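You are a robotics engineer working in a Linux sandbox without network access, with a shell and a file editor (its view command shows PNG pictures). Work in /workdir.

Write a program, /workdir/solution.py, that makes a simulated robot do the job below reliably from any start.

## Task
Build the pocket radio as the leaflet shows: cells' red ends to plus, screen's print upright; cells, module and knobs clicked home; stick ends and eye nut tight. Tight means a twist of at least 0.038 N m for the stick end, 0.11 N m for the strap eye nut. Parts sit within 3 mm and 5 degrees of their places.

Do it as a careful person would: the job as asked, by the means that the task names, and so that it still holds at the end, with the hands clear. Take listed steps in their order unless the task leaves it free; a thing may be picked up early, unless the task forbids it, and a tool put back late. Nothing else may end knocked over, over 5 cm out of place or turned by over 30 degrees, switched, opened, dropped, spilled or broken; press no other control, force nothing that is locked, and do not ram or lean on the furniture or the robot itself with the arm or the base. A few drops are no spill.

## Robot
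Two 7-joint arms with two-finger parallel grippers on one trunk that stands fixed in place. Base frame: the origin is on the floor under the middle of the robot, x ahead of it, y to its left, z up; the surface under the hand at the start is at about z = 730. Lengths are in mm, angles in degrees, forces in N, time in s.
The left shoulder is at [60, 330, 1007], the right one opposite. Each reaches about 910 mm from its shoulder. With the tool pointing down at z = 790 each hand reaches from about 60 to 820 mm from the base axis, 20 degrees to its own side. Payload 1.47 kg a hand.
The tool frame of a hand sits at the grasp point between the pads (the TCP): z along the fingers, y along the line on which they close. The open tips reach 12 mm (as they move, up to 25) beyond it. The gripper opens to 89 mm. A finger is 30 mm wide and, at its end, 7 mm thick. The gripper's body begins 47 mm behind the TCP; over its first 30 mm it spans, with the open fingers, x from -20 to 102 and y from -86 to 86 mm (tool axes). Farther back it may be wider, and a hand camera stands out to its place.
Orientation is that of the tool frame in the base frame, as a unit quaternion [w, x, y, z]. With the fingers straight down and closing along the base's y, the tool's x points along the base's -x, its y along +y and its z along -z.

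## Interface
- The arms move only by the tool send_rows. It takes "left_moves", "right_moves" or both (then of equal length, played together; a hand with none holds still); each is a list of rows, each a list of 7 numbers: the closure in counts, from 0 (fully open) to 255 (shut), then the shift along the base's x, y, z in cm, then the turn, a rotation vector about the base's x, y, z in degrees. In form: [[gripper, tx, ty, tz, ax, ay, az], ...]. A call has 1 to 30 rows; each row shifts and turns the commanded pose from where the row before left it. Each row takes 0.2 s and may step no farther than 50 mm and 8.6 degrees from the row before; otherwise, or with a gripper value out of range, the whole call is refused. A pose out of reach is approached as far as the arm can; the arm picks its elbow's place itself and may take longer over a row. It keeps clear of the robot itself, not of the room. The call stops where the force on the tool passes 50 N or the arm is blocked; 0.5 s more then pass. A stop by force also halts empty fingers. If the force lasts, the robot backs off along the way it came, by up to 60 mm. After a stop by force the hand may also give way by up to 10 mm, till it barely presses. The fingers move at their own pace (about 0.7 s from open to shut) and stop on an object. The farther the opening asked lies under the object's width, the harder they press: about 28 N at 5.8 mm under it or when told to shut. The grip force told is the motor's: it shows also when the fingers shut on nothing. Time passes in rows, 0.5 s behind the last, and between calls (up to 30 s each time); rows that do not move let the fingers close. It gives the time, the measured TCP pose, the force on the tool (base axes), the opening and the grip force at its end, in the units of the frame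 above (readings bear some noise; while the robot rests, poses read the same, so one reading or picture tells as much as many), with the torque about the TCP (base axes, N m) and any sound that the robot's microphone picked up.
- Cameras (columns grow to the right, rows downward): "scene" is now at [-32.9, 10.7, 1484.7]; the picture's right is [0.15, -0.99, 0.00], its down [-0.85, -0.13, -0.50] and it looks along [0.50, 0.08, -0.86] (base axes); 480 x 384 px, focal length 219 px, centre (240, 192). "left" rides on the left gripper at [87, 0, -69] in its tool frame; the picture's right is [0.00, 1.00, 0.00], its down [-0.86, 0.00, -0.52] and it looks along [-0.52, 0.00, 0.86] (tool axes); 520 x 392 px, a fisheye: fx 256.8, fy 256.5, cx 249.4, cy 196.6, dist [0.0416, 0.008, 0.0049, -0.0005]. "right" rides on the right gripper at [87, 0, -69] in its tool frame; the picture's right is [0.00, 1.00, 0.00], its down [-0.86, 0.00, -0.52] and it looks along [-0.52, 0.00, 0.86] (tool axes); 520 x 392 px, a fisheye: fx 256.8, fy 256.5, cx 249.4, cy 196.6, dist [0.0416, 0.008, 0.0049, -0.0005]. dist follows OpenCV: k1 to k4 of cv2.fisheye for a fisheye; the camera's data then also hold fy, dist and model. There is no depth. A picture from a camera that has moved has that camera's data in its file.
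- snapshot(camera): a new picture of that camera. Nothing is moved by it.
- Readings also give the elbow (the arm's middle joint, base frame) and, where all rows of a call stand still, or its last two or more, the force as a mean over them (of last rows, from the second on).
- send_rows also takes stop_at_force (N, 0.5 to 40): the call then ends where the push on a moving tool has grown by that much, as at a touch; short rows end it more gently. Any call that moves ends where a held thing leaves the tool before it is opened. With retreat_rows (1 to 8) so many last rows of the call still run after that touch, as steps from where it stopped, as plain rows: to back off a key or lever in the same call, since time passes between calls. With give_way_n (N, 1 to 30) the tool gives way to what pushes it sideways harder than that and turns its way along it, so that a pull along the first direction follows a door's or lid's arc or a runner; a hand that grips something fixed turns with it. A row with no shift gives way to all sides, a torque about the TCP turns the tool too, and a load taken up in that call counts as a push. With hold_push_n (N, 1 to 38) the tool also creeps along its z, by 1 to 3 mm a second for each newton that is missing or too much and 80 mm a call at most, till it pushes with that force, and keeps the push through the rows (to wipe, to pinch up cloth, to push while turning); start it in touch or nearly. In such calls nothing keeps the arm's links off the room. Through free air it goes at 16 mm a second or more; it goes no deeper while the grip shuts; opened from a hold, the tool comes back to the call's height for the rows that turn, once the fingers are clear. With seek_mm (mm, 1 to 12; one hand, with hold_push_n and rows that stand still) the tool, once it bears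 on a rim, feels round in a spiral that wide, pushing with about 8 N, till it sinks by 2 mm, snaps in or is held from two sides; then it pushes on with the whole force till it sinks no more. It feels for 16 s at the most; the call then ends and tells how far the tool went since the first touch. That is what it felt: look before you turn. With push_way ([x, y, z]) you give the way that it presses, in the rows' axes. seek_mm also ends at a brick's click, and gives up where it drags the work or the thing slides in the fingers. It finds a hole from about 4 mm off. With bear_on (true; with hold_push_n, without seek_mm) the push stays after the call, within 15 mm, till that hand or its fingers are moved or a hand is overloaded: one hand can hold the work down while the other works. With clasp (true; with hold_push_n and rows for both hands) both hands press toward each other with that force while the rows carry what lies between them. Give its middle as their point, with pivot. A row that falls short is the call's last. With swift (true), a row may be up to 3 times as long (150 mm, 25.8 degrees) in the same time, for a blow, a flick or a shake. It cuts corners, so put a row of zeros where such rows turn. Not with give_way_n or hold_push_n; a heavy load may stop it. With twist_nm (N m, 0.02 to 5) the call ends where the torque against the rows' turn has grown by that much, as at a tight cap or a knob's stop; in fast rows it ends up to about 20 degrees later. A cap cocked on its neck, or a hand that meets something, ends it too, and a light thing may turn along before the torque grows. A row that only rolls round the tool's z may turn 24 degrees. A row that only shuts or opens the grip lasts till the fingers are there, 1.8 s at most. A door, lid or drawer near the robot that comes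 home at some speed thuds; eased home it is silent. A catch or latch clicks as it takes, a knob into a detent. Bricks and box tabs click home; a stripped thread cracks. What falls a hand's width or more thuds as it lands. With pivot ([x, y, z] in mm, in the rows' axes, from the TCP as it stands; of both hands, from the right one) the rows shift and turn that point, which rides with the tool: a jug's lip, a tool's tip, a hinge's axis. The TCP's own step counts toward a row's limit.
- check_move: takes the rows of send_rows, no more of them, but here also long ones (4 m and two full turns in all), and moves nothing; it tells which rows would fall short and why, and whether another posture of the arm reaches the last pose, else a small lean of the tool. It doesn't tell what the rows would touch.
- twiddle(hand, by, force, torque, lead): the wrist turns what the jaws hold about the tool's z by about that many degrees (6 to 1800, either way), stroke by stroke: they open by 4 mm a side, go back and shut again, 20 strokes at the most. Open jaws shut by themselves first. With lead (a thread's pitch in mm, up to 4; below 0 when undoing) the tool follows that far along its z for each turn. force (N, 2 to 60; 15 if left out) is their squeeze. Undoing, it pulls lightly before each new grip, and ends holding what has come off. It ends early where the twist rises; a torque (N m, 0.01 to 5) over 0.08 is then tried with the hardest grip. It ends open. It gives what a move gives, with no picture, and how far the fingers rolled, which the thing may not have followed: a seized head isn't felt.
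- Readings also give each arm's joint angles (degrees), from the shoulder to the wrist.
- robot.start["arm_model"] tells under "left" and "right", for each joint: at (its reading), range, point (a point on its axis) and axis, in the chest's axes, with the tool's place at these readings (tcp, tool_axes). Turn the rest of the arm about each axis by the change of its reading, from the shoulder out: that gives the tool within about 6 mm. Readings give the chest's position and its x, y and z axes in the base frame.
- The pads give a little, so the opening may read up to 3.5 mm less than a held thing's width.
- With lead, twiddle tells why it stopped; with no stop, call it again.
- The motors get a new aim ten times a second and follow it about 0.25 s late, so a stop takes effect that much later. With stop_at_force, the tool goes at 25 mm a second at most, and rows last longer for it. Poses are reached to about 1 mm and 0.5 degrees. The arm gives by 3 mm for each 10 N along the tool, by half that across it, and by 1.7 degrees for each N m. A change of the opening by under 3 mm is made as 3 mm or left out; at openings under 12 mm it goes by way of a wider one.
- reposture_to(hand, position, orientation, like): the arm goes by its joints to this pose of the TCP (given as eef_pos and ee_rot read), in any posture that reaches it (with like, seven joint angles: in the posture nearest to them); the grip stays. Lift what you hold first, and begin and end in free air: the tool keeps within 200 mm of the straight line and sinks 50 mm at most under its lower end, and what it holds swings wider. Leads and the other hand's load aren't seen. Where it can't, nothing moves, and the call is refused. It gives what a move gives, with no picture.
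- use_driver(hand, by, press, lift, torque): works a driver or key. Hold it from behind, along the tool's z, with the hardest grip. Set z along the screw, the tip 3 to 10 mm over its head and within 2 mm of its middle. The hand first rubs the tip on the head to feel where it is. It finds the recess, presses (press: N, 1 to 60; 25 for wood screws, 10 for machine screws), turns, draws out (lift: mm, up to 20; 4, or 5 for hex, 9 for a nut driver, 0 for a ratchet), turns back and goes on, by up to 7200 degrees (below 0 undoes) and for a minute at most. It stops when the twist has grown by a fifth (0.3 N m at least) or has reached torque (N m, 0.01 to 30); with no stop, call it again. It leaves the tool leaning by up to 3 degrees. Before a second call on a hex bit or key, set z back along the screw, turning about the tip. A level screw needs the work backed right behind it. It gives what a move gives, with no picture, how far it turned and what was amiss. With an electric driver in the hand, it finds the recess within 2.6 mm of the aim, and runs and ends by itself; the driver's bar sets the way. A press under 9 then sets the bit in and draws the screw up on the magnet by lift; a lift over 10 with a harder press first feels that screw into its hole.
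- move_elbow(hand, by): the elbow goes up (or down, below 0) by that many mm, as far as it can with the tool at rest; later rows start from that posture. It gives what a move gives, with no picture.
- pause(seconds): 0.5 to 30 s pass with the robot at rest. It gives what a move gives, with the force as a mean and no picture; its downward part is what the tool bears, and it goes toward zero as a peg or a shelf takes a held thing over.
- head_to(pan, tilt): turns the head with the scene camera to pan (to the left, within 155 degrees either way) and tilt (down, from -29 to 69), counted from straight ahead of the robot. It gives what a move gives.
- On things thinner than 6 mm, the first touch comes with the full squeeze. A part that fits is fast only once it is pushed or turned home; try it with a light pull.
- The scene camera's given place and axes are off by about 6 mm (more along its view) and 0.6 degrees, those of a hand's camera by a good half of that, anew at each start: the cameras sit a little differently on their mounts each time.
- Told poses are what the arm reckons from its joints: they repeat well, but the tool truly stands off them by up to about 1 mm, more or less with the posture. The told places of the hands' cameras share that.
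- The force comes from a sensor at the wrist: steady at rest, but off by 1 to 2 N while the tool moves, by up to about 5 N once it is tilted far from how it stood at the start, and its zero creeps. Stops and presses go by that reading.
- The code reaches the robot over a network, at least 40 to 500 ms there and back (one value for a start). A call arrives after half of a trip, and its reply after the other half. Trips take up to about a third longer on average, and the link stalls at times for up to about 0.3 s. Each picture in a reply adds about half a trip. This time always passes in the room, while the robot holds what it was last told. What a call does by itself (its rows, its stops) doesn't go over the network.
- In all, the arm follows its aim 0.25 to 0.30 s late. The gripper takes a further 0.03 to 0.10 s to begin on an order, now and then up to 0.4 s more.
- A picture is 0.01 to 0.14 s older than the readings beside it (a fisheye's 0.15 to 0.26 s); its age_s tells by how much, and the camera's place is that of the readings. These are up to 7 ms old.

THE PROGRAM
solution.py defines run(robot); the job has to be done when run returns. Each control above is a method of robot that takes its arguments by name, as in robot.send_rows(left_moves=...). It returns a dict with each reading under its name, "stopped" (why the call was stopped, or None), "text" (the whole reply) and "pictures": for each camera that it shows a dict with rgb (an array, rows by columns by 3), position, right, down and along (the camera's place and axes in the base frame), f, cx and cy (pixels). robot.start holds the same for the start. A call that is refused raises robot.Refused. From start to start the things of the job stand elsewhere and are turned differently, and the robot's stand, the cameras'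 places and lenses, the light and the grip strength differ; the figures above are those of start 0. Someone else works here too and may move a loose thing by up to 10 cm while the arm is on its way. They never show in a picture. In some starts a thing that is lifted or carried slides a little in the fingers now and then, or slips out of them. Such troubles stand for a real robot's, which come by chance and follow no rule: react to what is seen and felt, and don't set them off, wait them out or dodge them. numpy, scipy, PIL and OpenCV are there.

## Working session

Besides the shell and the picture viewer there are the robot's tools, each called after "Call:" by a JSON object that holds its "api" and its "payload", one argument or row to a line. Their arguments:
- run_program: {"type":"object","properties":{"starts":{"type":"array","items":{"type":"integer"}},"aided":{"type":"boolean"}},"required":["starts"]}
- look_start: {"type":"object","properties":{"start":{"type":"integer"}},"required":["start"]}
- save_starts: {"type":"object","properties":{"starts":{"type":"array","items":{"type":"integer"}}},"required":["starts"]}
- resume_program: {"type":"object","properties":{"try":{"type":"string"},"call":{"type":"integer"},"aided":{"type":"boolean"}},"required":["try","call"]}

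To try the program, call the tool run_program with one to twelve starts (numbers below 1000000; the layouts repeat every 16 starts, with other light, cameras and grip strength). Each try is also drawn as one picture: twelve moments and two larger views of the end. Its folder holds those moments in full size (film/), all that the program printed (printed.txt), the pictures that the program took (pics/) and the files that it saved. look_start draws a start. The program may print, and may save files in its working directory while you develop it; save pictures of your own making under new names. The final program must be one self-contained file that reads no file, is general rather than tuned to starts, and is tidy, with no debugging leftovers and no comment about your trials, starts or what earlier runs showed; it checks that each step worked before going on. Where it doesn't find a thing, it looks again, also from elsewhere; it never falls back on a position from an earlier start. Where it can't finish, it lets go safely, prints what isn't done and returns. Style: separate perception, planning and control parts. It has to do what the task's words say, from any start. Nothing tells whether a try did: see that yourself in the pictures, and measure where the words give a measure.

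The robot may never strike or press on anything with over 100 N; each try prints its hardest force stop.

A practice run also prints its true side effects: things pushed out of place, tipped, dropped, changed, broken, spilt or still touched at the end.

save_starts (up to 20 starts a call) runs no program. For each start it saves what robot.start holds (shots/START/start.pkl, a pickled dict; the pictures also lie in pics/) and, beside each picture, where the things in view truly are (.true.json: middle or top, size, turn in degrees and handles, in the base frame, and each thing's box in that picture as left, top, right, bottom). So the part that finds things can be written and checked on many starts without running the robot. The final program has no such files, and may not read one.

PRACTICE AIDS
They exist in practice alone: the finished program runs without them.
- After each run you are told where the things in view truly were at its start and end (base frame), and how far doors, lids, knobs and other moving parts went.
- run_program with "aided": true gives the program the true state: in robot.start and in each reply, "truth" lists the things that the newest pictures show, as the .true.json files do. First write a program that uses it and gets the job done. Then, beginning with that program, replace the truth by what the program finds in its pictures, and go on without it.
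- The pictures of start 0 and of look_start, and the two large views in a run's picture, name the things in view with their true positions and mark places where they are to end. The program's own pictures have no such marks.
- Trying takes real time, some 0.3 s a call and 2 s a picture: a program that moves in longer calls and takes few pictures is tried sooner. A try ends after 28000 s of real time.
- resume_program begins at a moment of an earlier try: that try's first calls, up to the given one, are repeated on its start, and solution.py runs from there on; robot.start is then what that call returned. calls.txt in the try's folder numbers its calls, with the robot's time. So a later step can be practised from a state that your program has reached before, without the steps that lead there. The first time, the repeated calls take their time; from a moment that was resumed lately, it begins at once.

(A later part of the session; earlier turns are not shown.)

View /workdir/runs/002_start1/pics/000_right.png

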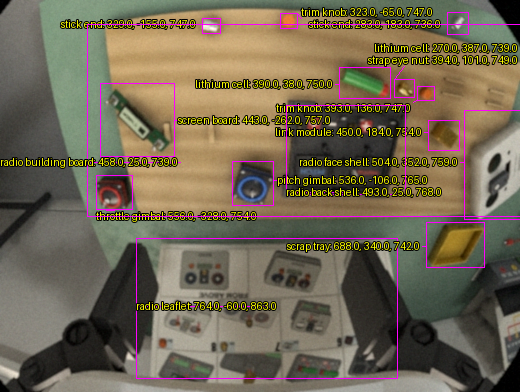

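```bash
cd /workdir && python3 -c "
import json,collections
allt=collections.defaultdict(list)
for s in range(16):
    seen={}
    for c in ['scene','left','right']:
        d=json.load(open(f'shots/{s}/pics/000_{c}.true.json'))
        for t in d['things']:
            seen[(t['name'],tuple(t['centre']))]=t
    for k,t in seen.items(): allt[t['name']].append((s,t))
for n,l in allt.items():
    print(n)
    for s,t in l: print('  ',s,t['centre'],t['size'],'yaw',t['yaw'],'tilt',t['tilt'],t['foot_top_z'],{k:v for k,v in t.items() if k not in ('name','centre','size','yaw','tilt','foot_top_z','box')})
"; python3 -c "
import numpy,scipy,cv2,PIL; print(numpy.__version__,scipy.__version__,cv2.__version__,PIL.__version__)
"; python3 -c "import matplotlib" ; python3 -c "import torch"; python3 -c "import sklearn"; which gcc g++ cc clang; ls /usr/local/lib/python3.13/site-packages
```

```text
screen board
   0 [458.0, -280.0, 754.0] [108.0, 22.0, 26.0] yaw 98.0 tilt 0 [741.0, 767.0] {}
   1 [443.0, -262.0, 757.0] [108.0, 22.0, 26.0] yaw 42.0 tilt 6 [740.0, 775.0] {}
   2 [359.0, -299.0, 754.0] [108.0, 22.0, 26.0] yaw -118.0 tilt 0 [741.0, 767.0] {}
   3 [394.0, -219.0, 754.0] [108.0, 22.0, 26.0] yaw 112.0 tilt 0 [741.0, 767.0] {}
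   4 [622.0, -287.0, 754.0] [108.0, 22.0, 26.0] yaw 96.0 tilt 0 [741.0, 767.0] {}
   5 [398.0, -258.0, 754.0] [108.0, 22.0, 26.0] yaw 159.0 tilt 0 [741.0, 767.0] {}
   6 [360.0, -271.0, 754.0] [108.0, 22.0, 26.0] yaw -87.0 tilt 0 [741.0, 767.0] {}
   7 [472.0, -250.0, 757.0] [108.0, 22.0, 26.0] yaw 75.0 tilt 19 [741.0, 773.0] {}
   8 [482.0, -230.0, 754.0] [108.0, 22.0, 26.0] yaw -70.0 tilt 0 [741.0, 767.0] {}
   9 [563.0, -309.0, 758.0] [108.0, 22.0, 26.0] yaw 51.0 tilt 6 [740.0, 775.0] {}
   10 [481.0, -39.0, 754.0] [108.0, 22.0, 26.0] yaw 3.0 tilt 0 [741.0, 767.0] {}
   11 [329.0, -252.0, 754.0] [108.0, 22.0, 26.0] yaw -104.0 tilt 0 [741.0, 767.0] {}
   12 [374.0, -15.0, 754.0] [108.0, 22.0, 26.0] yaw -89.0 tilt 0 [741.0, 767.0] {}
   13 [435.0, -221.0, 743.0] [108.0, 22.0, 26.0] yaw -89.0 tilt 0 [730.0, 756.0] {}
   14 [627.0, -325.0, 754.0] [108.0, 22.0, 26.0] yaw 151.0 tilt 0 [741.0, 767.0] {}
   15 [657.0, -462.0, 751.0] [108.0, 22.0, 26.0] yaw 96.0 tilt 9 [730.0, 773.0] {}
throttle gimbal
   0 [339.0, -176.0, 765.0] [46.0, 46.0, 49.0] yaw 37.0 tilt 0 [741.0, 790.0] {}
   1 [556.0, -328.0, 754.0] [46.0, 46.0, 49.0] yaw 87.0 tilt 0 [730.0, 779.0] {}
   2 [540.0, -373.0, 754.0] [46.0, 46.0, 49.0] yaw -2.0 tilt 0 [730.0, 779.0] {}
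   3 [485.0, -369.0, 761.0] [46.0, 46.0, 49.0] yaw -31.0 tilt 12 [730.0, 791.0] {}
   4 [535.0, -313.0, 761.0] [46.0, 46.0, 49.0] yaw -72.0 tilt 16 [730.0, 793.0] {}
   5 [551.0, -293.0, 765.0] [46.0, 46.0, 49.0] yaw 104.0 tilt 0 [741.0, 790.0] {}
   6 [581.0, -318.0, 765.0] [46.0, 46.0, 49.0] yaw 38.0 tilt 0 [741.0, 790.0] {}
   7 [600.0, -365.0, 760.0] [46.0, 46.0, 49.0] yaw -89.0 tilt 17 [730.0, 791.0] {}
   8 [679.0, -311.0, 761.0] [46.0, 46.0, 49.0] yaw 89.0 tilt 20 [730.0, 792.0] {}
   9 [707.0, -317.0, 765.0] [46.0, 46.0, 49.0] yaw 81.0 tilt 0 [741.0, 790.0] {}
   10 [599.0, -266.0, 760.0] [46.0, 46.0, 49.0] yaw 89.0 tilt 17 [730.0, 790.0] {}
   11 [399.0, -295.0, 765.0] [46.0, 46.0, 49.0] yaw 56.0 tilt 0 [741.0, 790.0] {}
   12 [534.0, -290.0, 765.0] [46.0, 46.0, 49.0] yaw 120.0 tilt 0 [741.0, 790.0] {}
   13 [540.0, -196.0, 765.0] [46.0, 46.0, 49.0] yaw 74.0 tilt 0 [741.0, 790.0] {}
   14 [758.0, -370.0, 760.0] [46.0, 46.0, 49.0] yaw -160.0 tilt 16 [730.0, 790.0] {}
   15 [422.0, -379.0, 765.0] [46.0, 46.0, 49.0] yaw -169.0 tilt 0 [741.0, 790.0] {}
pitch gimbal
   0 [514.0, -119.0, 765.0] [46.0, 46.0, 49.0] yaw -16.0 tilt 0 [741.0, 790.0] {}
   1 [536.0, -106.0, 765.0] [46.0, 46.0, 49.0] yaw -17.0 tilt 0 [741.0, 790.0] {}
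   2 [526.0, -192.0, 765.0] [46.0, 46.0, 49.0] yaw -56.0 tilt 0 [741.0, 790.0] {}
   3 [548.0, -219.0, 765.0] [46.0, 46.0, 49.0] yaw 139.0 tilt 0 [741.0, 790.0] {}
   4 [586.0, -130.0, 765.0] [46.0, 46.0, 49.0] yaw 89.0 tilt 0 [741.0, 790.0] {}
   5 [579.0, 145.0, 765.0] [46.0, 46.0, 49.0] yaw 17.0 tilt 0 [741.0, 790.0] {}
   6 [597.0, -112.0, 765.0] [46.0, 46.0, 49.0] yaw -81.0 tilt 0 [741.0, 790.0] {}
   7 [618.0, -147.0, 765.0] [46.0, 46.0, 49.0] yaw 5.0 tilt 0 [741.0, 790.0] {}
   8 [673.0, -163.0, 765.0] [46.0, 46.0, 49.0] yaw -19.0 tilt 0 [741.0, 790.0] {}
   9 [706.0, -247.0, 765.0] [46.0, 46.0, 49.0] yaw 26.0 tilt 0 [741.0, 790.0] {}
   10 [586.0, -123.0, 765.0] [46.0, 46.0, 49.0] yaw -105.0 tilt 0 [741.0, 790.0] {}
   11 [580.0, 105.0, 765.0] [46.0, 46.0, 49.0] yaw -104.0 tilt 0 [741.0, 790.0] {}
   12 [613.0, -103.0, 765.0] [46.0, 46.0, 49.0] yaw -75.0 tilt 0 [741.0, 790.0] {}
   13 [690.0, -221.0, 765.0] [46.0, 46.0, 49.0] yaw 85.0 tilt 0 [741.0, 790.0] {}
   14 [686.0, -219.0, 765.0] [46.0, 46.0, 49.0] yaw -24.0 tilt 0 [741.0, 790.0] {}
   15 [648.0, -160.0, 765.0] [46.0, 46.0, 49.0] yaw 83.0 tilt 0 [741.0, 790.0] {}
radio face shell
   0 [438.0, 327.0, 760.0] [158.0, 130.0, 38.0] yaw 75.0 tilt 0 [741.0, 779.0] {}
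   1 [504.0, 352.0, 759.0] [158.0, 130.0, 38.0] yaw -149.0 tilt 6 [730.0, 789.0] {}
   2 [451.0, 272.0, 760.0] [158.0, 130.0, 38.0] yaw -117.0 tilt 0 [741.0, 779.0] {}
   3 [513.0, 190.0, 760.0] [158.0, 130.0, 38.0] yaw -90.0 tilt 0 [741.0, 779.0] {}
   4 [525.0, 251.0, 760.0] [158.0, 130.0, 38.0] yaw -35.0 tilt 0 [741.0, 779.0] {}
   5 [527.0, 305.0, 760.0] [158.0, 130.0, 38.0] yaw 72.0 tilt 0 [741.0, 779.0] {}
   6 [534.0, 241.0, 760.0] [158.0, 130.0, 38.0] yaw 69.0 tilt 0 [741.0, 779.0] {}
   7 [558.0, 277.0, 760.0] [158.0, 130.0, 38.0] yaw 5.0 tilt 0 [741.0, 779.0] {}
   8 [613.0, 265.0, 760.0] [158.0, 130.0, 38.0] yaw 31.0 tilt 0 [741.0, 779.0] {}
   9 [646.0, 299.0, 760.0] [158.0, 130.0, 38.0] yaw 110.0 tilt 7 [730.0, 790.0] {}
   10 [539.0, 261.0, 760.0] [158.0, 130.0, 38.0] yaw -80.0 tilt 0 [741.0, 779.0] {}
   11 [514.0, 296.0, 760.0] [158.0, 130.0, 38.0] yaw -164.0 tilt 0 [741.0, 779.0] {}
   12 [530.0, 258.0, 760.0] [158.0, 130.0, 38.0] yaw -32.0 tilt 0 [741.0, 779.0] {}
   13 [691.0, 235.0, 760.0] [158.0, 130.0, 38.0] yaw 93.0 tilt 0 [741.0, 779.0] {}
   14 [680.0, 283.0, 760.0] [158.0, 130.0, 38.0] yaw -78.0 tilt 0 [741.0, 779.0] {}
   15 [592.0, 153.0, 760.0] [158.0, 130.0, 38.0] yaw 97.0 tilt 0 [741.0, 779.0] {}
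lithium cell
   0 [285.0, 190.0, 750.0] [65.0, 18.0, 18.0] yaw -115.0 tilt 9 [740.0, 761.0] {}
   0 [270.0, 264.0, 750.0] [65.0, 18.0, 18.0] yaw 158.0 tilt 9 [740.0, 761.0] {}
   1 [270.0, 387.0, 739.0] [65.0, 18.0, 18.0] yaw 56.0 tilt 56 [726.0, 752.0] {}
   1 [390.0, 38.0, 750.0] [65.0, 18.0, 18.0] yaw 76.0 tilt 9 [740.0, 761.0] {}
   2 [267.0, 86.0, 750.0] [65.0, 18.0, 18.0] yaw 149.0 tilt 9 [740.0, 761.0] {}
   2 [293.0, 216.0, 750.0] [65.0, 18.0, 18.0] yaw 78.0 tilt 9 [740.0, 761.0] {}
   3 [259.0, 353.0, 739.0] [65.0, 18.0, 18.0] yaw -156.0 tilt 81 [728.0, 750.0] {}
   3 [413.0, 320.0, 739.0] [65.0, 18.0, 18.0] yaw -23.0 tilt 27 [727.0, 751.0] {}
   4 [368.0, 197.0, 750.0] [65.0, 18.0, 18.0] yaw -174.0 tilt 9 [740.0, 761.0] {}
   4 [393.0, 39.0, 750.0] [65.0, 18.0, 18.0] yaw -143.0 tilt 9 [740.0, 761.0] {}
   5 [321.0, 217.0, 750.0] [65.0, 18.0, 18.0] yaw 32.0 tilt 9 [740.0, 761.0] {}
   5 [321.0, 151.0, 750.0] [65.0, 18.0, 18.0] yaw 16.0 tilt 9 [740.0, 761.0] {}
   6 [351.0, 322.0, 739.0] [65.0, 18.0, 18.0] yaw -28.0 tilt 9 [729.0, 750.0] {}
   6 [354.0, 57.0, 750.0] [65.0, 18.0, 18.0] yaw -77.0 tilt 0 [741.0, 759.0] {}
   7 [395.0, 282.0, 750.0] [65.0, 18.0, 18.0] yaw 64.0 tilt 9 [740.0, 761.0] {}
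   7 [399.0, 197.0, 750.0] [65.0, 18.0, 18.0] yaw -24.0 tilt 20 [738.0, 762.0] {}
   8 [428.0, 259.0, 750.0] [65.0, 18.0, 18.0] yaw -106.0 tilt 9 [740.0, 761.0] {}
   8 [474.0, 4.0, 750.0] [65.0, 18.0, 18.0] yaw -137.0 tilt 9 [740.0, 761.0] {}
   9 [645.0, 77.0, 750.0] [65.0, 18.0, 18.0] yaw -179.0 tilt 9 [740.0, 761.0] {}
   9 [485.0, 288.0, 750.0] [65.0, 18.0, 18.0] yaw 46.0 tilt 9 [740.0, 761.0] {}
   10 [359.0, 144.0, 750.0] [65.0, 18.0, 18.0] yaw -20.0 tilt 9 [740.0, 761.0] {}
   10 [367.0, 309.0, 750.0] [65.0, 18.0, 18.0] yaw -4.0 tilt 9 [740.0, 761.0] {}
   11 [380.0, 283.0, 750.0] [65.0, 18.0, 18.0] yaw -94.0 tilt 2 [741.0, 760.0] {}
   11 [299.0, 161.0, 748.0] [65.0, 18.0, 18.0] yaw -5.0 tilt 19 [728.0, 767.0] {}
   12 [343.0, 285.0, 739.0] [65.0, 18.0, 18.0] yaw -90.0 tilt 45 [726.0, 752.0] {}
   12 [502.0, 137.0, 750.0] [65.0, 18.0, 18.0] yaw 0.0 tilt 0 [741.0, 759.0] {}
   13 [552.0, -27.0, 750.0] [65.0, 18.0, 18.0] yaw -85.0 tilt 9 [740.0, 761.0] {}
   13 [479.0, 127.0, 750.0] [65.0, 18.0, 18.0] yaw -18.0 tilt 9 [740.0, 761.0] {}
   14 [491.0, 321.0, 739.0] [65.0, 18.0, 18.0] yaw 163.0 tilt 0 [730.0, 748.0] {}
   14 [549.0, 271.0, 750.0] [65.0, 18.0, 18.0] yaw 171.0 tilt 0 [741.0, 759.0] {}
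   15 [386.0, 101.0, 750.0] [65.0, 18.0, 18.0] yaw -109.0 tilt 9 [740.0, 761.0] {}
   15 [367.0, -96.0, 750.0] [65.0, 18.0, 18.0] yaw -154.0 tilt 9 [740.0, 761.0] {}
link module
   0 [437.0, -137.0, 754.0] [24.0, 34.0, 26.0] yaw -14.0 tilt 0 [741.0, 767.0] {}
   1 [450.0, 184.0, 754.0] [24.0, 34.0, 26.0] yaw 155.0 tilt 0 [741.0, 767.0] {}
   2 [288.0, -181.0, 754.0] [24.0, 34.0, 26.0] yaw 29.0 tilt 0 [741.0, 767.0] {}
   3 [559.0, -313.0, 754.0] [24.0, 34.0, 26.0] yaw -71.0 tilt 0 [741.0, 767.0] {}
   4 [433.0, -22.0, 754.0] [24.0, 34.0, 26.0] yaw -118.0 tilt 0 [741.0, 767.0] {}
   5 [442.0, 161.0, 754.0] [24.0, 34.0, 26.0] yaw 161.0 tilt 0 [741.0, 767.0] {}
   6 [279.0, -122.0, 747.0] [24.0, 34.0, 26.0] yaw 103.0 tilt 90 [730.0, 764.0] {}
   7 [359.0, 116.0, 754.0] [24.0, 34.0, 26.0] yaw -121.0 tilt 0 [741.0, 767.0] {}
   8 [576.0, -263.0, 754.0] [24.0, 34.0, 26.0] yaw 58.0 tilt 0 [741.0, 767.0] {}
   9 [468.0, -211.0, 754.0] [24.0, 34.0, 26.0] yaw 116.0 tilt 0 [741.0, 767.0] {}
   10 [503.0, -231.0, 754.0] [24.0, 34.0, 26.0] yaw 3.0 tilt 0 [741.0, 767.0] {}
   11 [435.0, -145.0, 754.0] [24.0, 34.0, 26.0] yaw -173.0 tilt 0 [741.0, 767.0] {}
   12 [417.0, -66.0, 754.0] [24.0, 34.0, 26.0] yaw 98.0 tilt 0 [741.0, 767.0] {}
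   13 [488.0, -85.0, 754.0] [24.0, 34.0, 26.0] yaw -4.0 tilt 0 [741.0, 767.0] {}
   14 [550.0, -237.0, 754.0] [24.0, 34.0, 26.0] yaw 80.0 tilt 0 [741.0, 767.0] {}
   15 [615.0, -356.0, 754.0] [24.0, 34.0, 26.0] yaw -149.0 tilt 0 [741.0, 767.0] {}
stick end
   0 [319.0, 385.0, 736.0] [13.0, 13.0, 18.0] yaw -107.0 tilt 90 [729.0, 744.0] {}
   0 [273.0, 16.0, 747.0] [13.0, 13.0, 18.0] yaw 111.0 tilt 90 [740.0, 755.0] {}
   1 [283.0, 183.0, 736.0] [13.0, 13.0, 18.0] yaw 57.0 tilt 90 [729.0, 744.0] {}
   1 [329.0, -155.0, 747.0] [13.0, 13.0, 18.0] yaw -18.0 tilt 90 [740.0, 755.0] {}
   2 [398.0, 85.0, 747.0] [13.0, 13.0, 18.0] yaw 99.0 tilt 90 [740.0, 755.0] {}
   2 [408.0, -134.0, 747.0] [13.0, 13.0, 18.0] yaw 31.0 tilt 90 [740.0, 755.0] {}
   3 [403.0, 215.0, 747.0] [13.0, 13.0, 18.0] yaw 7.0 tilt 90 [740.0, 755.0] {}
   3 [326.0, -214.0, 747.0] [13.0, 13.0, 18.0] yaw -61.0 tilt 90 [740.0, 755.0] {}
   4 [350.0, 346.0, 736.0] [13.0, 13.0, 18.0] yaw -45.0 tilt 90 [728.0, 744.0] {}
   4 [368.0, 88.0, 747.0] [13.0, 13.0, 18.0] yaw 100.0 tilt 90 [740.0, 755.0] {}
   5 [400.0, 232.0, 747.0] [13.0, 13.0, 18.0] yaw 43.0 tilt 90 [738.0, 756.0] {}
   5 [332.0, 0.0, 747.0] [13.0, 13.0, 18.0] yaw -58.0 tilt 90 [738.0, 756.0] {}
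   6 [448.0, -155.0, 747.0] [13.0, 13.0, 18.0] yaw -103.0 tilt 90 [741.0, 754.0] {}
   6 [466.0, 81.0, 747.0] [13.0, 13.0, 18.0] yaw -69.0 tilt 90 [741.0, 754.0] {}
   7 [501.0, 126.0, 747.0] [13.0, 13.0, 18.0] yaw 86.0 tilt 90 [740.0, 755.0] {}
   7 [476.0, 131.0, 747.0] [13.0, 13.0, 18.0] yaw 16.0 tilt 90 [740.0, 755.0] {}
   8 [414.0, 86.0, 747.0] [13.0, 13.0, 18.0] yaw -58.0 tilt 90 [740.0, 755.0] {}
   8 [451.0, 142.0, 747.0] [13.0, 13.0, 18.0] yaw -78.0 tilt 90 [740.0, 755.0] {}
   9 [655.0, -139.0, 747.0] [13.0, 13.0, 18.0] yaw 87.0 tilt 90 [740.0, 755.0] {}
   9 [477.0, 72.0, 747.0] [13.0, 13.0, 18.0] yaw -4.0 tilt 90 [740.0, 755.0] {}
   10 [393.0, 370.0, 747.0] [13.0, 13.0, 18.0] yaw 1.0 tilt 90 [740.0, 755.0] {}
   10 [381.0, 204.0, 747.0] [13.0, 13.0, 18.0] yaw -13.0 tilt 90 [740.0, 755.0] {}
   11 [461.0, 102.0, 747.0] [13.0, 13.0, 18.0] yaw 175.0 tilt 90 [738.0, 756.0] {}
   11 [404.0, 142.0, 747.0] [13.0, 13.0, 18.0] yaw 167.0 tilt 90 [740.0, 755.0] {}
   12 [392.0, -134.0, 747.0] [13.0, 13.0, 18.0] yaw 65.0 tilt 90 [741.0, 754.0] {}
   12 [413.0, -218.0, 747.0] [13.0, 13.0, 18.0] yaw -146.0 tilt 90 [741.0, 754.0] {}
   13 [596.0, 217.0, 747.0] [13.0, 13.0, 18.0] yaw 19.0 tilt 90 [740.0, 755.0] {}
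   13 [469.0, 214.0, 747.0] [13.0, 13.0, 18.0] yaw 27.0 tilt 90 [738.0, 756.0] {}
   14 [548.0, 112.0, 747.0] [13.0, 13.0, 18.0] yaw 107.0 tilt 90 [741.0, 754.0] {}
   14 [420.0, 207.0, 736.0] [13.0, 13.0, 18.0] yaw 42.0 tilt 90 [727.0, 745.0] {}
   15 [489.0, 102.0, 747.0] [13.0, 13.0, 18.0] yaw 103.0 tilt 90 [740.0, 755.0] {}
   15 [546.0, 24.0, 747.0] [13.0, 13.0, 18.0] yaw -158.0 tilt 90 [740.0, 755.0] {}
trim knob
   0 [271.0, 117.0, 747.0] [16.0, 16.0, 13.0] yaw 38.0 tilt 0 [741.0, 754.0] {}
   0 [275.0, -168.0, 747.0] [16.0, 16.0, 13.0] yaw 173.0 tilt 0 [741.0, 754.0] {}
   1 [323.0, -65.0, 747.0] [16.0, 16.0, 13.0] yaw -51.0 tilt 0 [741.0, 754.0] {}
   1 [393.0, 136.0, 747.0] [16.0, 16.0, 13.0] yaw -95.0 tilt 0 [741.0, 754.0] {}
   2 [367.0, 110.0, 747.0] [16.0, 16.0, 13.0] yaw -165.0 tilt 0 [741.0, 754.0] {}
   2 [329.0, 57.0, 747.0] [16.0, 16.0, 13.0] yaw 65.0 tilt 0 [741.0, 754.0] {}
   3 [402.0, -111.0, 747.0] [16.0, 16.0, 13.0] yaw -169.0 tilt 0 [741.0, 754.0] {}
   3 [315.0, 123.0, 747.0] [16.0, 16.0, 13.0] yaw -49.0 tilt 0 [741.0, 754.0] {}
   4 [525.0, -83.0, 747.0] [16.0, 16.0, 13.0] yaw 162.0 tilt 0 [741.0, 754.0] {}
   4 [450.0, -187.0, 747.0] [16.0, 16.0, 13.0] yaw -57.0 tilt 0 [741.0, 754.0] {}
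   5 [477.0, -289.0, 747.0] [16.0, 16.0, 13.0] yaw 139.0 tilt 0 [741.0, 754.0] {}
   5 [332.0, -187.0, 747.0] [16.0, 16.0, 13.0] yaw -6.0 tilt 0 [741.0, 754.0] {}
   6 [335.0, 122.0, 747.0] [16.0, 16.0, 13.0] yaw 33.0 tilt 0 [741.0, 754.0] {}
   6 [458.0, -188.0, 747.0] [16.0, 16.0, 13.0] yaw 169.0 tilt 0 [741.0, 754.0] {}
   7 [365.0, -11.0, 747.0] [16.0, 16.0, 13.0] yaw -70.0 tilt 0 [741.0, 754.0] {}
   7 [362.0, -136.0, 747.0] [16.0, 16.0, 13.0] yaw 150.0 tilt 0 [741.0, 754.0] {}
   8 [499.0, -76.0, 747.0] [16.0, 16.0, 13.0] yaw -117.0 tilt 0 [741.0, 754.0] {}
   8 [464.0, 59.0, 747.0] [16.0, 16.0, 13.0] yaw -145.0 tilt 0 [741.0, 754.0] {}
   9 [479.0, 140.0, 747.0] [16.0, 16.0, 13.0] yaw 65.0 tilt 0 [741.0, 754.0] {}
   9 [512.0, -215.0, 747.0] [16.0, 16.0, 13.0] yaw -23.0 tilt 0 [741.0, 754.0] {}
   10 [385.0, 236.0, 747.0] [16.0, 16.0, 13.0] yaw -28.0 tilt 0 [741.0, 754.0] {}
   10 [477.0, -163.0, 747.0] [16.0, 16.0, 13.0] yaw -110.0 tilt 0 [741.0, 754.0] {}
   11 [514.0, 143.0, 747.0] [16.0, 16.0, 13.0] yaw -118.0 tilt 0 [741.0, 754.0] {}
   11 [578.0, -333.0, 747.0] [16.0, 16.0, 13.0] yaw -108.0 tilt 0 [741.0, 754.0] {}
   12 [371.0, 154.0, 747.0] [16.0, 16.0, 13.0] yaw -65.0 tilt 0 [741.0, 754.0] {}
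   12 [648.0, -277.0, 747.0] [16.0, 16.0, 13.0] yaw 25.0 tilt 0 [741.0, 754.0] {}
   13 [594.0, 75.0, 747.0] [16.0, 16.0, 13.0] yaw -82.0 tilt 0 [741.0, 754.0] {}
   13 [562.0, -126.0, 747.0] [16.0, 16.0, 13.0] yaw -81.0 tilt 0 [741.0, 754.0] {}
   14 [468.0, -141.0, 747.0] [16.0, 16.0, 13.0] yaw -96.0 tilt 0 [741.0, 754.0] {}
   14 [502.0, 14.0, 747.0] [16.0, 16.0, 13.0] yaw 141.0 tilt 0 [741.0, 754.0] {}
   15 [448.0, 135.0, 747.0] [16.0, 16.0, 13.0] yaw 97.0 tilt 0 [741.0, 754.0] {}
   15 [476.0, -334.0, 747.0] [16.0, 16.0, 13.0] yaw -127.0 tilt 0 [741.0, 754.0] {}
strap eye nut
   0 [327.0, 114.0, 749.0] [17.0, 17.0, 24.0] yaw -104.0 tilt 89 [738.0, 760.0] {}
   1 [394.0, 101.0, 749.0] [17.0, 17.0, 24.0] yaw 157.0 tilt 89 [738.0, 760.0] {}
   2 [440.0, -264.0, 749.0] [17.0, 17.0, 24.0] yaw -145.0 tilt 89 [738.0, 760.0] {}
   3 [484.0, 322.0, 738.0] [17.0, 17.0, 24.0] yaw 70.0 tilt 89 [727.0, 749.0] {}
   4 [373.0, 140.0, 749.0] [17.0, 17.0, 24.0] yaw -5.0 tilt 89 [738.0, 760.0] {}
   5 [299.0, 302.0, 737.0] [17.0, 17.0, 24.0] yaw -167.0 tilt 115 [724.0, 750.0] {}
   6 [443.0, 112.0, 749.0] [17.0, 17.0, 24.0] yaw -118.0 tilt 90 [741.0, 758.0] {}
   7 [359.0, -195.0, 749.0] [17.0, 17.0, 24.0] yaw -149.0 tilt 89 [738.0, 760.0] {}
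   8 [545.0, -174.0, 749.0] [17.0, 17.0, 24.0] yaw -135.0 tilt 89 [738.0, 760.0] {}
   9 [544.0, -155.0, 749.0] [17.0, 17.0, 24.0] yaw -164.0 tilt 89 [738.0, 760.0] {}
   10 [403.0, -82.0, 749.0] [17.0, 17.0, 24.0] yaw -176.0 tilt 89 [738.0, 760.0] {}
   11 [283.0, 274.0, 737.0] [17.0, 17.0, 24.0] yaw -163.0 tilt 114 [723.0, 751.0] {}
   12 [471.0, -77.0, 749.0] [17.0, 17.0, 24.0] yaw 128.0 tilt 90 [741.0, 758.0] {}
   13 [542.0, -277.0, 749.0] [17.0, 17.0, 24.0] yaw -174.0 tilt 89 [738.0, 760.0] {}
   14 [668.0, 111.0, 749.0] [17.0, 17.0, 24.0] yaw 77.0 tilt 90 [741.0, 758.0] {}
   15 [432.0, -81.0, 749.0] [17.0, 17.0, 24.0] yaw -165.0 tilt 89 [738.0, 760.0] {}
radio leaflet
   0 [730.0, -17.0, 863.0] [420.0, 193.0, 265.0] yaw -96.0 tilt 0 [730.0, 995.0] {}
   1 [764.0, -60.0, 863.0] [420.0, 193.0, 265.0] yaw -89.0 tilt 0 [730.0, 995.0] {}
   2 [709.0, -117.0, 863.0] [420.0, 193.0, 265.0] yaw -83.0 tilt 0 [730.0, 995.0] {}
   3 [775.0, -102.0, 863.0] [420.0, 193.0, 265.0] yaw -88.0 tilt 0 [730.0, 995.0] {}
   5 [765.0, -20.0, 863.0] [420.0, 193.0, 265.0] yaw -92.0 tilt 0 [730.0, 995.0] {}
   6 [770.0, -56.0, 863.0] [420.0, 193.0, 265.0] yaw -87.0 tilt 0 [730.0, 995.0] {}
   7 [801.0, -105.0, 863.0] [420.0, 193.0, 265.0] yaw -91.0 tilt 0 [730.0, 995.0] {}
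   15 [811.0, -166.0, 863.0] [420.0, 193.0, 265.0] yaw -91.0 tilt 0 [730.0, 995.0] {}
radio back shell
   0 [443.0, 25.0, 768.0] [158.0, 130.0, 54.0] yaw -90.0 tilt 0 [741.0, 795.0] {}
   1 [493.0, 25.0, 768.0] [158.0, 130.0, 54.0] yaw -90.0 tilt 0 [741.0, 795.0] {}
   2 [443.0, -25.0, 768.0] [158.0, 130.0, 54.0] yaw -90.0 tilt 0 [741.0, 795.0] {}
   3 [493.0, -25.0, 768.0] [158.0, 130.0, 54.0] yaw -90.0 tilt 0 [741.0, 795.0] {}
   4 [543.0, 25.0, 768.0] [158.0, 130.0, 54.0] yaw -90.0 tilt 0 [741.0, 795.0] {}
   5 [493.0, 25.0, 768.0] [158.0, 130.0, 54.0] yaw -90.0 tilt 0 [741.0, 795.0] {}
   6 [493.0, -25.0, 768.0] [158.0, 130.0, 54.0] yaw -90.0 tilt 0 [741.0, 795.0] {}
   7 [543.0, -25.0, 768.0] [158.0, 130.0, 54.0] yaw -90.0 tilt 0 [741.0, 795.0] {}
   8 [593.0, 25.0, 768.0] [158.0, 130.0, 54.0] yaw -90.0 tilt 0 [741.0, 795.0] {}
   9 [643.0, -25.0, 768.0] [158.0, 130.0, 54.0] yaw -90.0 tilt 0 [741.0, 795.0] {}
   10 [543.0, 75.0, 768.0] [158.0, 130.0, 54.0] yaw -90.0 tilt 0 [741.0, 795.0] {}
   11 [493.0, -25.0, 768.0] [158.0, 130.0, 54.0] yaw -90.0 tilt 0 [741.0, 795.0] {}
   12 [543.0, 25.0, 768.0] [158.0, 130.0, 54.0] yaw -90.0 tilt 0 [741.0, 795.0] {}
   13 [643.0, -25.0, 768.0] [158.0, 130.0, 54.0] yaw -90.0 tilt 0 [741.0, 795.0] {}
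   14 [643.0, -25.0, 768.0] [158.0, 130.0, 54.0] yaw -90.0 tilt 0 [741.0, 795.0] {}
   15 [543.0, -125.0, 768.0] [158.0, 130.0, 54.0] yaw -90.0 tilt 0 [741.0, 795.0] {}
radio building board
   0 [408.0, 25.0, 739.0] [640.0, 300.0, 18.0] yaw -90.0 tilt 0 [730.0, 748.0] {}
   1 [458.0, 25.0, 739.0] [640.0, 300.0, 18.0] yaw -90.0 tilt 0 [730.0, 748.0] {}
   2 [408.0, -25.0, 739.0] [640.0, 300.0, 18.0] yaw -90.0 tilt 0 [730.0, 748.0] {}
   3 [458.0, -25.0, 739.0] [640.0, 300.0, 18.0] yaw -90.0 tilt 0 [730.0, 748.0] {}
   4 [508.0, 25.0, 739.0] [640.0, 300.0, 18.0] yaw -90.0 tilt 0 [730.0, 748.0] {}
   5 [458.0, 25.0, 739.0] [640.0, 300.0, 18.0] yaw -90.0 tilt 0 [730.0, 748.0] {}
   6 [458.0, -25.0, 739.0] [640.0, 300.0, 18.0] yaw -90.0 tilt 0 [730.0, 748.0] {}
   7 [508.0, -25.0, 739.0] [640.0, 300.0, 18.0] yaw -90.0 tilt 0 [730.0, 748.0] {}
   8 [558.0, 25.0, 739.0] [640.0, 300.0, 18.0] yaw -90.0 tilt 0 [730.0, 748.0] {}
   9 [608.0, -25.0, 739.0] [640.0, 300.0, 18.0] yaw -90.0 tilt 0 [730.0, 748.0] {}
   10 [508.0, 75.0, 739.0] [640.0, 300.0, 18.0] yaw -90.0 tilt 0 [730.0, 748.0] {}
   11 [458.0, -25.0, 739.0] [640.0, 300.0, 18.0] yaw -90.0 tilt 0 [730.0, 748.0] {}
   12 [508.0, 25.0, 739.0] [640.0, 300.0, 18.0] yaw -90.0 tilt 0 [730.0, 748.0] {}
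   13 [608.0, -25.0, 739.0] [640.0, 300.0, 18.0] yaw -90.0 tilt 0 [730.0, 748.0] {}
   14 [608.0, -25.0, 739.0] [640.0, 300.0, 18.0] yaw -90.0 tilt 0 [730.0, 748.0] {}
   15 [508.0, -125.0, 739.0] [640.0, 300.0, 18.0] yaw -90.0 tilt 0 [730.0, 748.0] {}
scrap tray
   0 [638.0, 340.0, 742.0] [110.0, 100.0, 24.0] yaw -90.0 tilt 0 [730.0, 754.0] {}
   1 [688.0, 340.0, 742.0] [110.0, 100.0, 24.0] yaw -90.0 tilt 0 [730.0, 754.0] {}
   2 [638.0, 290.0, 742.0] [110.0, 100.0, 24.0] yaw -90.0 tilt 0 [730.0, 754.0] {}
   3 [688.0, 290.0, 742.0] [110.0, 100.0, 24.0] yaw -90.0 tilt 0 [730.0, 754.0] {}
   5 [688.0, 340.0, 742.0] [110.0, 100.0, 24.0] yaw -90.0 tilt 0 [730.0, 754.0] {}
   6 [688.0, 290.0, 742.0] [110.0, 100.0, 24.0] yaw -90.0 tilt 0 [730.0, 754.0] {}
   11 [688.0, 290.0, 742.0] [110.0, 100.0, 24.0] yaw -90.0 tilt 0 [730.0, 754.0] {}
   12 [738.0, 340.0, 742.0] [110.0, 100.0, 24.0] yaw -90.0 tilt 0 [730.0, 754.0] {}
   14 [838.0, 290.0, 742.0] [110.0, 100.0, 24.0] yaw -90.0 tilt 0 [730.0, 754.0] {}
   15 [738.0, 190.0, 742.0] [110.0, 100.0, 24.0] yaw -90.0 tilt 0 [730.0, 754.0] {}
power plug
   11 [540.0, 516.0, 736.0] [12.0, 12.0, 45.0] yaw -90.0 tilt 90 [730.0, 742.0] {}
   12 [590.0, 566.0, 736.0] [12.0, 12.0, 45.0] yaw -90.0 tilt 90 [730.0, 742.0] {}
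   14 [690.0, 516.0, 736.0] [12.0, 12.0, 45.0] yaw -90.0 tilt 90 [730.0, 742.0] {}
2.3.5 1.16.1 4.12.0 12.3.0Traceback (most recent call last):
  File "<string>", line 1, in <module>
    import matplotlib
ModuleNotFoundError: No module named 'matplotlib'
Traceback (most recent call last):
  File "<string>", line 1, in <module>
    import torch
ModuleNotFoundError: No module named 'torch'
Traceback (most recent call last):
  File "<string>", line 1, in <module>
    import sklearn
ModuleNotFoundError: No module named 'sklearn'
which: no gcc in (/usr/local/sbin:/usr/local/bin:/usr/sbin:/usr/bin:/sbin:/bin)
which: no g++ in (/usr/local/sbin:/usr/local/bin:/usr/sbin:/usr/bin:/sbin:/bin)
which: no cc in (/usr/local/sbin:/usr/local/bin:/usr/sbin:/usr/bin:/sbin:/bin)
which: no clang in (/usr/local/sbin:/usr/local/bin:/usr/sbin:/usr/bin:/sbin:/bin)
```

```bash
mkdir -p /workdir/dev && cd /workdir && cat > dev/base.py <<'EOF'
import numpy as np, pickle, time, json
from scipy.spatial.transform import Rotation as Rot
DOWN = np.array([[-1.,0,0],[0,1,0],[0,0,-1]])
def rz(a): return Rot.from_euler('z',a,degrees=True).as_matrix()
def ry(a): return Rot.from_euler('y',a,degrees=True).as_matrix()
def rx(a): return Rot.from_euler('x',a,degrees=True).as_matrix()
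CAM=np.array([87.,0,-69])
class Bot:
    def __init__(s,robot):
        s.r=robot; s.last=robot.start; s.grip={'left':0,'right':0}; s.n=0
    def pose(s,h):
        q=s.last[h+'_ee_rot']
        return np.array(s.last[h+'_eef_pos'],float), Rot.from_quat([q[1],q[2],q[3],q[0]]).as_matrix()
    def rows(s,h,p,R,step=45,ang=8,g=None):
        p0,R0=s.pose(h)
        rv=Rot.from_matrix(R@R0.T).as_rotvec(degrees=True); d=np.array(p)-p0
        n=int(max(1,np.ceil(np.linalg.norm(d)/step),np.ceil(np.linalg.norm(rv)/ang)))
        g=s.grip[h] if g is None else g
        s.grip[h]=g
        return [[g,*(d/n/10),*(rv/n)] for _ in range(n)]
    def send(s,h,rows,**k):
        rows=[[float(x) for x in r] for r in rows]
        for i in range(0,len(rows),30):
            s.last=s.r.send_rows(**{h+'_moves':rows[i:i+30]},**k)
            if s.last['stopped']: print('STOP',s.last['stopped']); break
        return s.last
    def go(s,h,p,R,step=45,ang=8,g=None,**k):
        r=s.send(h,s.rows(h,p,R,step,ang,g),**k)
        p1,R1=s.pose(h)
        print('go',h,np.round(p,1),'err',np.round(p1-p,1),np.round(Rot.from_matrix(R1@R.T).as_rotvec(degrees=True),1),'F',r[h+'_wrist_force'],'w',r[h+'_grip_width'],'J',r[h+'_joint angles'],'t',r['clock'])
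        return r
    def cam_to(s,h,c,R): return s.go(h,np.array(c)-R@CAM,R)
    def snap(s,cam,tag=''):
        r=s.r.snapshot(camera=cam); s.n+=1
        pic=r['pictures'][cam]
        pickle.dump({'pic':pic,'truth':r.get('truth'),'state':{k:v for k,v in s.last.items() if k not in('pictures','truth')}},open(f'snap_{s.n:02d}_{cam}_{tag}.pkl','wb'))
        return r
EOF
cat dev/base.py > solution.py; cat >> solution.py <<'EOF'
def run(robot):
    b=Bot(robot)
    print(robot.start.keys())
    b.go('left',[400,330,1050],DOWN)
    print(b.last['text']); print(b.last['pictures'].keys())
    R=rz(-6)@ry(-32)@DOWN
    b.go('right',[480,-150,1020],DOWN)
    c0=np.array([700,-14,863.]); n=rz(-6)@np.array([-.89,0,.45]); u=rz(-6)@np.array([.45,0,.89]); l=rz(-6)@np.array([0,1.,0])
    b.cam_to('right',c0+n*260,R); r=b.snap('right','all'); print(r['text'],r.keys())
    for v in (85,0,-60):
        for w in (-130,0,130):
            b.cam_to('right',c0+n*165+u*v+l*w,R); b.snap('right',f'{v}_{w}')
    b.go('right',[400,-150,1020],DOWN)
    b.cam_to('right',[380,25,960],ry(15)@DOWN); b.snap('right','shell')
    b.cam_to('right',[443,25,960],ry(31)@DOWN); b.snap('right','shell')
EOF
```

```text
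(no output)
```

Call:
{"api": "run_program", "payload": {
  "starts": [0],
  "aided": true
}}

```text
start 0: the program ran to its end; ended at 36 s after 27 calls; force stops 0; side effects: none; picture: runs/003_start0/film.png
truly, at the start (base frame, mm): screen board middle [458.0, -280.0, 754.0], turned 98.0 degrees; throttle gimbal middle [339.0, -176.0, 765.0], turned 37.0 degrees; pitch gimbal middle [514.0, -119.0, 765.0], turned -16.0 degrees; radio face shell middle [438.0, 327.0, 760.0], turned 75.0 degrees; lithium cell middle [285.0, 190.0, 750.0], turned -115.0 degrees; lithium cell middle [270.0, 264.0, 750.0], turned 158.0 degrees; link module middle [437.0, -137.0, 754.0], turned -14.0 degrees; stick end middle [319.0, 385.0, 736.0], turned -107.0 degrees; trim knob middle [271.0, 117.0, 747.0], turned 38.0 degrees; stick end middle [273.0, 16.0, 747.0], turned 111.0 degrees; trim knob middle [275.0, -168.0, 747.0], turned 173.0 degrees; strap eye nut middle [327.0, 114.0, 749.0], turned -104.0 degrees; radio leaflet middle [730.0, -17.0, 863.0], turned -96.0 degrees; radio back shell middle [443.0, 25.0, 768.0], turned -90.0 degrees; radio building board middle [408.0, 25.0, 739.0], turned -90.0 degrees; scrap tray middle [638.0, 340.0, 742.0], turned -90.0 degrees
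truly, at the end (base frame, mm): screen board middle [458.0, -280.0, 754.0], turned 98.0 degrees; throttle gimbal middle [339.0, -176.0, 765.0], turned 37.0 degrees; pitch gimbal middle [514.0, -119.0, 765.0], turned -16.0 degrees; radio face shell middle [438.0, 327.0, 760.0], turned 75.0 degrees; lithium cell middle [285.0, 190.0, 750.0], turned -115.0 degrees; lithium cell middle [270.0, 264.0, 750.0], turned 158.0 degrees; link module middle [437.0, -137.0, 754.0], turned -14.0 degrees; stick end middle [319.0, 385.0, 736.0], turned -107.0 degrees; trim knob middle [271.0, 117.0, 747.0], turned 38.0 degrees; stick end middle [273.0, 16.0, 747.0], turned 111.0 degrees; trim knob middle [275.0, -168.0, 747.0], turned 173.0 degrees; strap eye nut middle [327.0, 114.0, 749.0], turned -104.0 degrees; radio back shell middle [443.0, 25.0, 768.0], turned -90.0 degrees; radio building board middle [408.0, 25.0, 739.0], turned -90.0 degrees; radio leaflet middle [730.0, -17.0, 863.0], turned -96.0 degrees; scrap tray middle [638.0, 340.0, 742.0], turned -90.0 degrees
 0.0]
right_grip_width: 88.8
right_gripper_force: 0.0
right_joint angles: [-34.5, 24.1, 51.6, 91.5, -19.4, 73.9, -159.9]
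right_elbow: [205.8, -380.8, 1261.2]
left joints allow a turn about the tool's z of: [70.0, -360.0]
chest position: [0.2, -0.1, 1006.9]
chest axes: [[1.0, 0.0, 0.0], [0.0, 1.0, 0.0], [0.0, 0.0, 1.0]]
head pan, tilt: [8.8, 59.8]
dict_keys([])
go right [ 480 -150 1020] err [ 1.4 -1.6 -0.3] [0. 0. 0.] F [-0.1, 0.1, 0.0] w 88.8 J [-39.0, -7.9, 58.7, 112.6, 7.2, 71.7, -162.8] t 4.8
go right [579.6  -1.3 967.6] err [-1.   0.7  0.4] [-0.  -0.1 -0.1] F [-0.1, -0.4, -0.1] w 88.8 J [-8.7, 21.7, 53.4, 106.3, -56.2, 49.9, -100.6] t 7.3
taken dict_keys(['stopped', 'text', 'taken', 'truth', 'pictures'])
go right [ 688.1 -143.5 1000.5] err [-0.3  1.2  0.2] [0. 0. 0.] F [0.1, -0.5, 0.1] w 88.8 J [-25.0, 25.1, 52.9, 99.4, -50.7, 44.6, -123.0] t 10.3
go right [ 701.7  -14.2 1000.5] err [ 0.4 -0.9  0.6] [0. 0. 0.] F [0.2, -0.1, -0.1] w 88.8 J [-0.8, 38.4, 46.6, 78.0, -57.5, 58.0, -115.5] t 12.6
go right [ 715.3  115.1 1000.5] err [ 0.2 -4.  -1.2] [ 0.1 -0.1 -0.3] F [0.8, -1.6, -0.4] w 88.8 J [33.5, 66.4, 37.4, 21.8, -59.8, 76.4, -125.3] t 14.7
go right [ 650.1 -139.5  924.8] err [-3.   1.8  0.3] [ 0.2 -0.5 -0. ] F [-0.4, 0.0, 0.1] w 88.8 J [-22.4, 22.1, 46.5, 112.8, -58.3, 33.4, -111.0] t 17.2
go right [663.7 -10.2 924.8] err [ 0.7 -0.3 -0.2] [-0.1  0.1  0. ] F [0.0, -0.3, -0.1] w 88.8 J [-1.2, 36.1, 43.0, 92.2, -62.3, 48.7, -104.4] t 19.5
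go right [677.3 119.1 924.8] err [ 0.9 -0.1  1.3] [-0.1  0.   0. ] F [0.2, -0.1, 0.1] w 88.8 J [22.1, 54.5, 38.5, 58.9, -63.0, 63.1, -107.2] t 21.8
go right [ 623.3 -136.6  871.4] err [-0.7  1.7 -0.7] [-0.1  0.   0. ] F [0.0, -0.2, -0.4] w 88.8 J [-18.7, 23.9, 41.9, 117.8, -68.4, 29.6, -100.0] t 24.8
go right [636.8  -7.4 871.4] err [ 0.2 -0.9 -0.7] [-0.1  0.1 -0.2] F [0.6, -0.6, -0.4] w 88.8 J [-0.2, 36.7, 40.8, 99.3, -68.5, 44.4, -95.4] t 26.3
go right [650.4 121.9 871.4] err [-0.2 -0.2  0.7] [-0.1 -0.1  0. ] F [0.4, 0.3, -0.1] w 88.8 J [20.2, 53.3, 38.0, 70.1, -67.3, 57.6, -98.1] t 27.8
go right [ 400 -150 1020] err [-0.4  1.5 -0.7] [ 0.5 -0.5  0.2] F [0.1, 0.3, -0.2] w 88.8 J [-26.5, -27.9, 45.3, 126.3, 20.6, 74.6, -170.5] t 30.9
go right [446.2  25.  870.8] err [ 0.4 -1.  -0.2] [-0.2  0.5 -0.1] F [-0.2, 0.4, 0.0] w 88.8 J [-4.7, 37.5, 54.1, 97.7, -19.8, 71.2, -125.4] t 33.1
go right [482.  25. 856.] err [-0.2 -0.9  0.3] [ 0.2 -0.  -0.2] F [0.0, 0.1, -0.1] w 88.8 J [3.3, 54.8, 49.2, 71.3, -16.5, 91.1, -131.2] t 35.2
```

```bash
cd /workdir && ls runs/003_start0 runs/003_start0/pics runs/003_start0/film; head -40 runs/003_start0/printed.txt; cat runs/003_start0/calls.txt | head
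```

```text
runs/003_start0:
calls.txt
film
film.png
pics
printed.txt
snap_01_right_all.pkl
snap_02_right_85_-130.pkl
snap_03_right_85_0.pkl
snap_04_right_85_130.pkl
snap_05_right_0_-130.pkl
snap_06_right_0_0.pkl
snap_07_right_0_130.pkl
snap_08_right_-60_-130.pkl
snap_09_right_-60_0.pkl
snap_10_right_-60_130.pkl
snap_11_right_shell.pkl
snap_12_right_shell.pkl
solution.py

runs/003_start0/film:
00_0s.png
01_7s.png
02_7s.png
03_13s.png
04_13s.png
05_20s.png
06_20s.png
07_25s.png
08_25s.png
09_31s.png
10_31s.png
11_36s.png

runs/003_start0/pics:
000_left.json
000_left.png
000_right.json
000_right.png
000_scene.json
000_scene.png
005_right.json
005_right.png
007_right.json
007_right.png
010_right.json
010_right.png
012_right.json
012_right.png
014_right.json
014_right.png
017_right.json
017_right.png
019_right.json
019_right.png
022_right.json
022_right.png
024_right.json
024_right.png
026_right.json
026_right.png
030_right.json
030_right.png
032_right.json
032_right.png
dict_keys(['stopped', 'text', 'clock', 'left_eef_pos', 'left_ee_rot', 'left_wrist_force', 'left_wrist_torque', 'left_grip_width', 'left_gripper_force', 'left_joint angles', 'left_elbow', 'right_eef_pos', 'right_ee_rot', 'right_wrist_force', 'right_wrist_torque', 'right_grip_width', 'right_gripper_force', 'right_joint angles', 'right_elbow', 'chest position', 'chest axes', 'head pan, tilt', 'truth', 'pictures', 'arm_model'])
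go left [ 400  330 1050] err [ 1.  -1.1  0.4] [0. 0. 0.] F [-0.1, 0.1, 0.1] w 88.8 J [36.2, -31.4, -27.8, 128.4, -14.3, 80.2, -165.6] t 2.5
clock: 2.5
left_eef_pos: [401.0, 328.9, 1050.4]
left_ee_rot: [0.0, 0.0, 1.0, 0.0]
left_wrist_force: [-0.1, 0.1, 0.1]
left_wrist_torque: [-0.01, -0.01, 0.0]
left_grip_width: 88.8
left_gripper_force: 0.0
left_joint angles: [36.2, -31.4, -27.8, 128.4, -14.3, 80.2, -165.6]
left_elbow: [-17.1, 417.0, 1281.0]
right_eef_pos: [614.5, -258.0, 989.6]
right_ee_rot: [0.0, 0.0, 1.0, 0.0]
right_wrist_force: [-0.1, 0.0, 0.1]
right_wrist_torque: [0.0, -0.01, 0.0]
right_grip_width: 88.8
right_gripper_force: 0.0
right_joint angles: [-34.5, 24.1, 51.6, 91.5, -19.4, 73.9, -159.9]
right_elbow: [205.8, -380.8, 1261.2]
left joints allow a turn about the tool's z of: [70.0, -360.0]
chest position: [0.2, -0.1, 1006.9]
chest axes: [[1.0, 0.0, 0.0], [0.0, 1.0, 0.0], [0.0, 0.0, 1.0]]
head pan, tilt: [8.8, 59.8]
dict_keys([])
go right [ 480 -150 1020] err [ 1.4 -1.6 -0.3] [0. 0. 0.] F [-0.1, 0.1, 0.0] w 88.8 J [-39.0, -7.9, 58.7, 112.6, 7.2, 71.7, -162.8] t 4.8
go right [579.6  -1.3 967.6] err [-1.   0.7  0.4] [-0.  -0.1 -0.1] F [-0.1, -0.4, -0.1] w 88.8 J [-8.7, 21.7, 53.4, 106.3, -56.2, 49.9, -100.6] t 7.3
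taken dict_keys(['stopped', 'text', 'taken', 'truth', 'pictures'])
go right [ 688.1 -143.5 1000.5] err [-0.3  1.2  0.2] [0. 0. 0.] F [0.1, -0.5, 0.1] w 88.8 J [-25.0, 25.1, 52.9, 99.4, -50.7, 44.6, -123.0] t 10.3
go right [ 701.7  -14.2 1000.5] err [ 0.4 -0.9  0.6] [0. 0. 0.] F [0.2, -0.1, -0.1] w 88.8 J [-0.8, 38.4, 46.6, 78.0, -57.5, 58.0, -115.5] t 12.6
go right [ 715.3  115.1 1000.5] err [ 0.2 -4.  -1.2] [ 0.1 -0.1 -0.3] F [0.8, -1.6, -0.4] w 88.8 J [33.5, 66.4, 37.4, 21.8, -59.8, 76.4, -125.3] t 14.7
go right [ 650.1 -139.5  924.8] err [-3.   1.8  0.3] [ 0.2 -0.5 -0. ] F [-0.4, 0.0, 0.1] w 88.8 J [-22.4, 22.1, 46.5, 112.8, -58.3, 33.4, -111.0] t 17.2
go right [663.7 -10.2 924.8] err [ 0.7 -0.3 -0.2] [-0.1  0.1  0. ] F [0.0, -0.3, -0.1] w 88.8 J [-1.2, 36.1, 43.0, 92.2, -62.3, 48.7, -104.4] t 19.5
go right [677.3 119.1 924.8] err [ 0.9 -0.1  1.3] [-0.1  0.   0. ] F [0.2, -0.1, 0.1] w 88.8 J [22.1, 54.5, 38.5, 58.9, -63.0, 63.1, -107.2] t 21.8
go right [ 623.3 -136.6  871.4] err [-0.7  1.7 -0.7] [-0.1  0.   0. ] F [0.0, -0.2, -0.4] w 88.8 J [-18.7, 23.9, 41.9, 117.8, -68.4, 29.6, -100.0] t 24.8
go right [636.8  -7.4 871.4] err [ 0.2 -0.9 -0.7] [-0.1  0.1 -0.2] F [0.6, -0.6, -0.4] w 88.8 J [-0.2, 36.7, 40.8, 99.3, -68.5, 44.4, -95.4] t 26.3
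go right [650.4 121.9 871.4] err [-0.2 -0.2  0.7] [-0.1 -0.1  0. ] F [0.4, 0.3, -0.1] w 88.8 J [20.2, 53.3, 38.0, 70.1, -67.3, 57.6, -98.1] t 27.8
go right [ 400 -150 1020] err [-0.4  1.5 -0.7] [ 0.5 -0.5  0.2] F [0.1, 0.3, -0.2] w 88.8 J [-26.5, -27.9, 45.3, 126.3, 20.6, 74.6, -170.5] t 30.9
go right [446.2  25.  870.8] err [ 0.4 -1.  -0.2] [-0.2  0.5 -0.1] F [-0.2, 0.4, 0.0] w 88.8 J [-4.7, 37.5, 54.1, 97.7, -19.8, 71.2, -125.4] t 33.1
go right [482.  25. 856.] err [-0.2 -0.9  0.3] [ 0.2 -0.  -0.2] F [0.0, 0.1, -0.1] w 88.8 J [3.3, 54.8, 49.2, 71.3, -16.5, 91.1, -131.2] t 35.2
1 2.5 s send_rows
2 4.8 s send_rows
3 7.3 s send_rows
4 7.5 s snapshot
5 10.3 s send_rows
6 10.4 s snapshot
7 12.6 s send_rows
8 12.8 s snapshot
9 14.7 s send_rows
10 14.9 s snapshot
```

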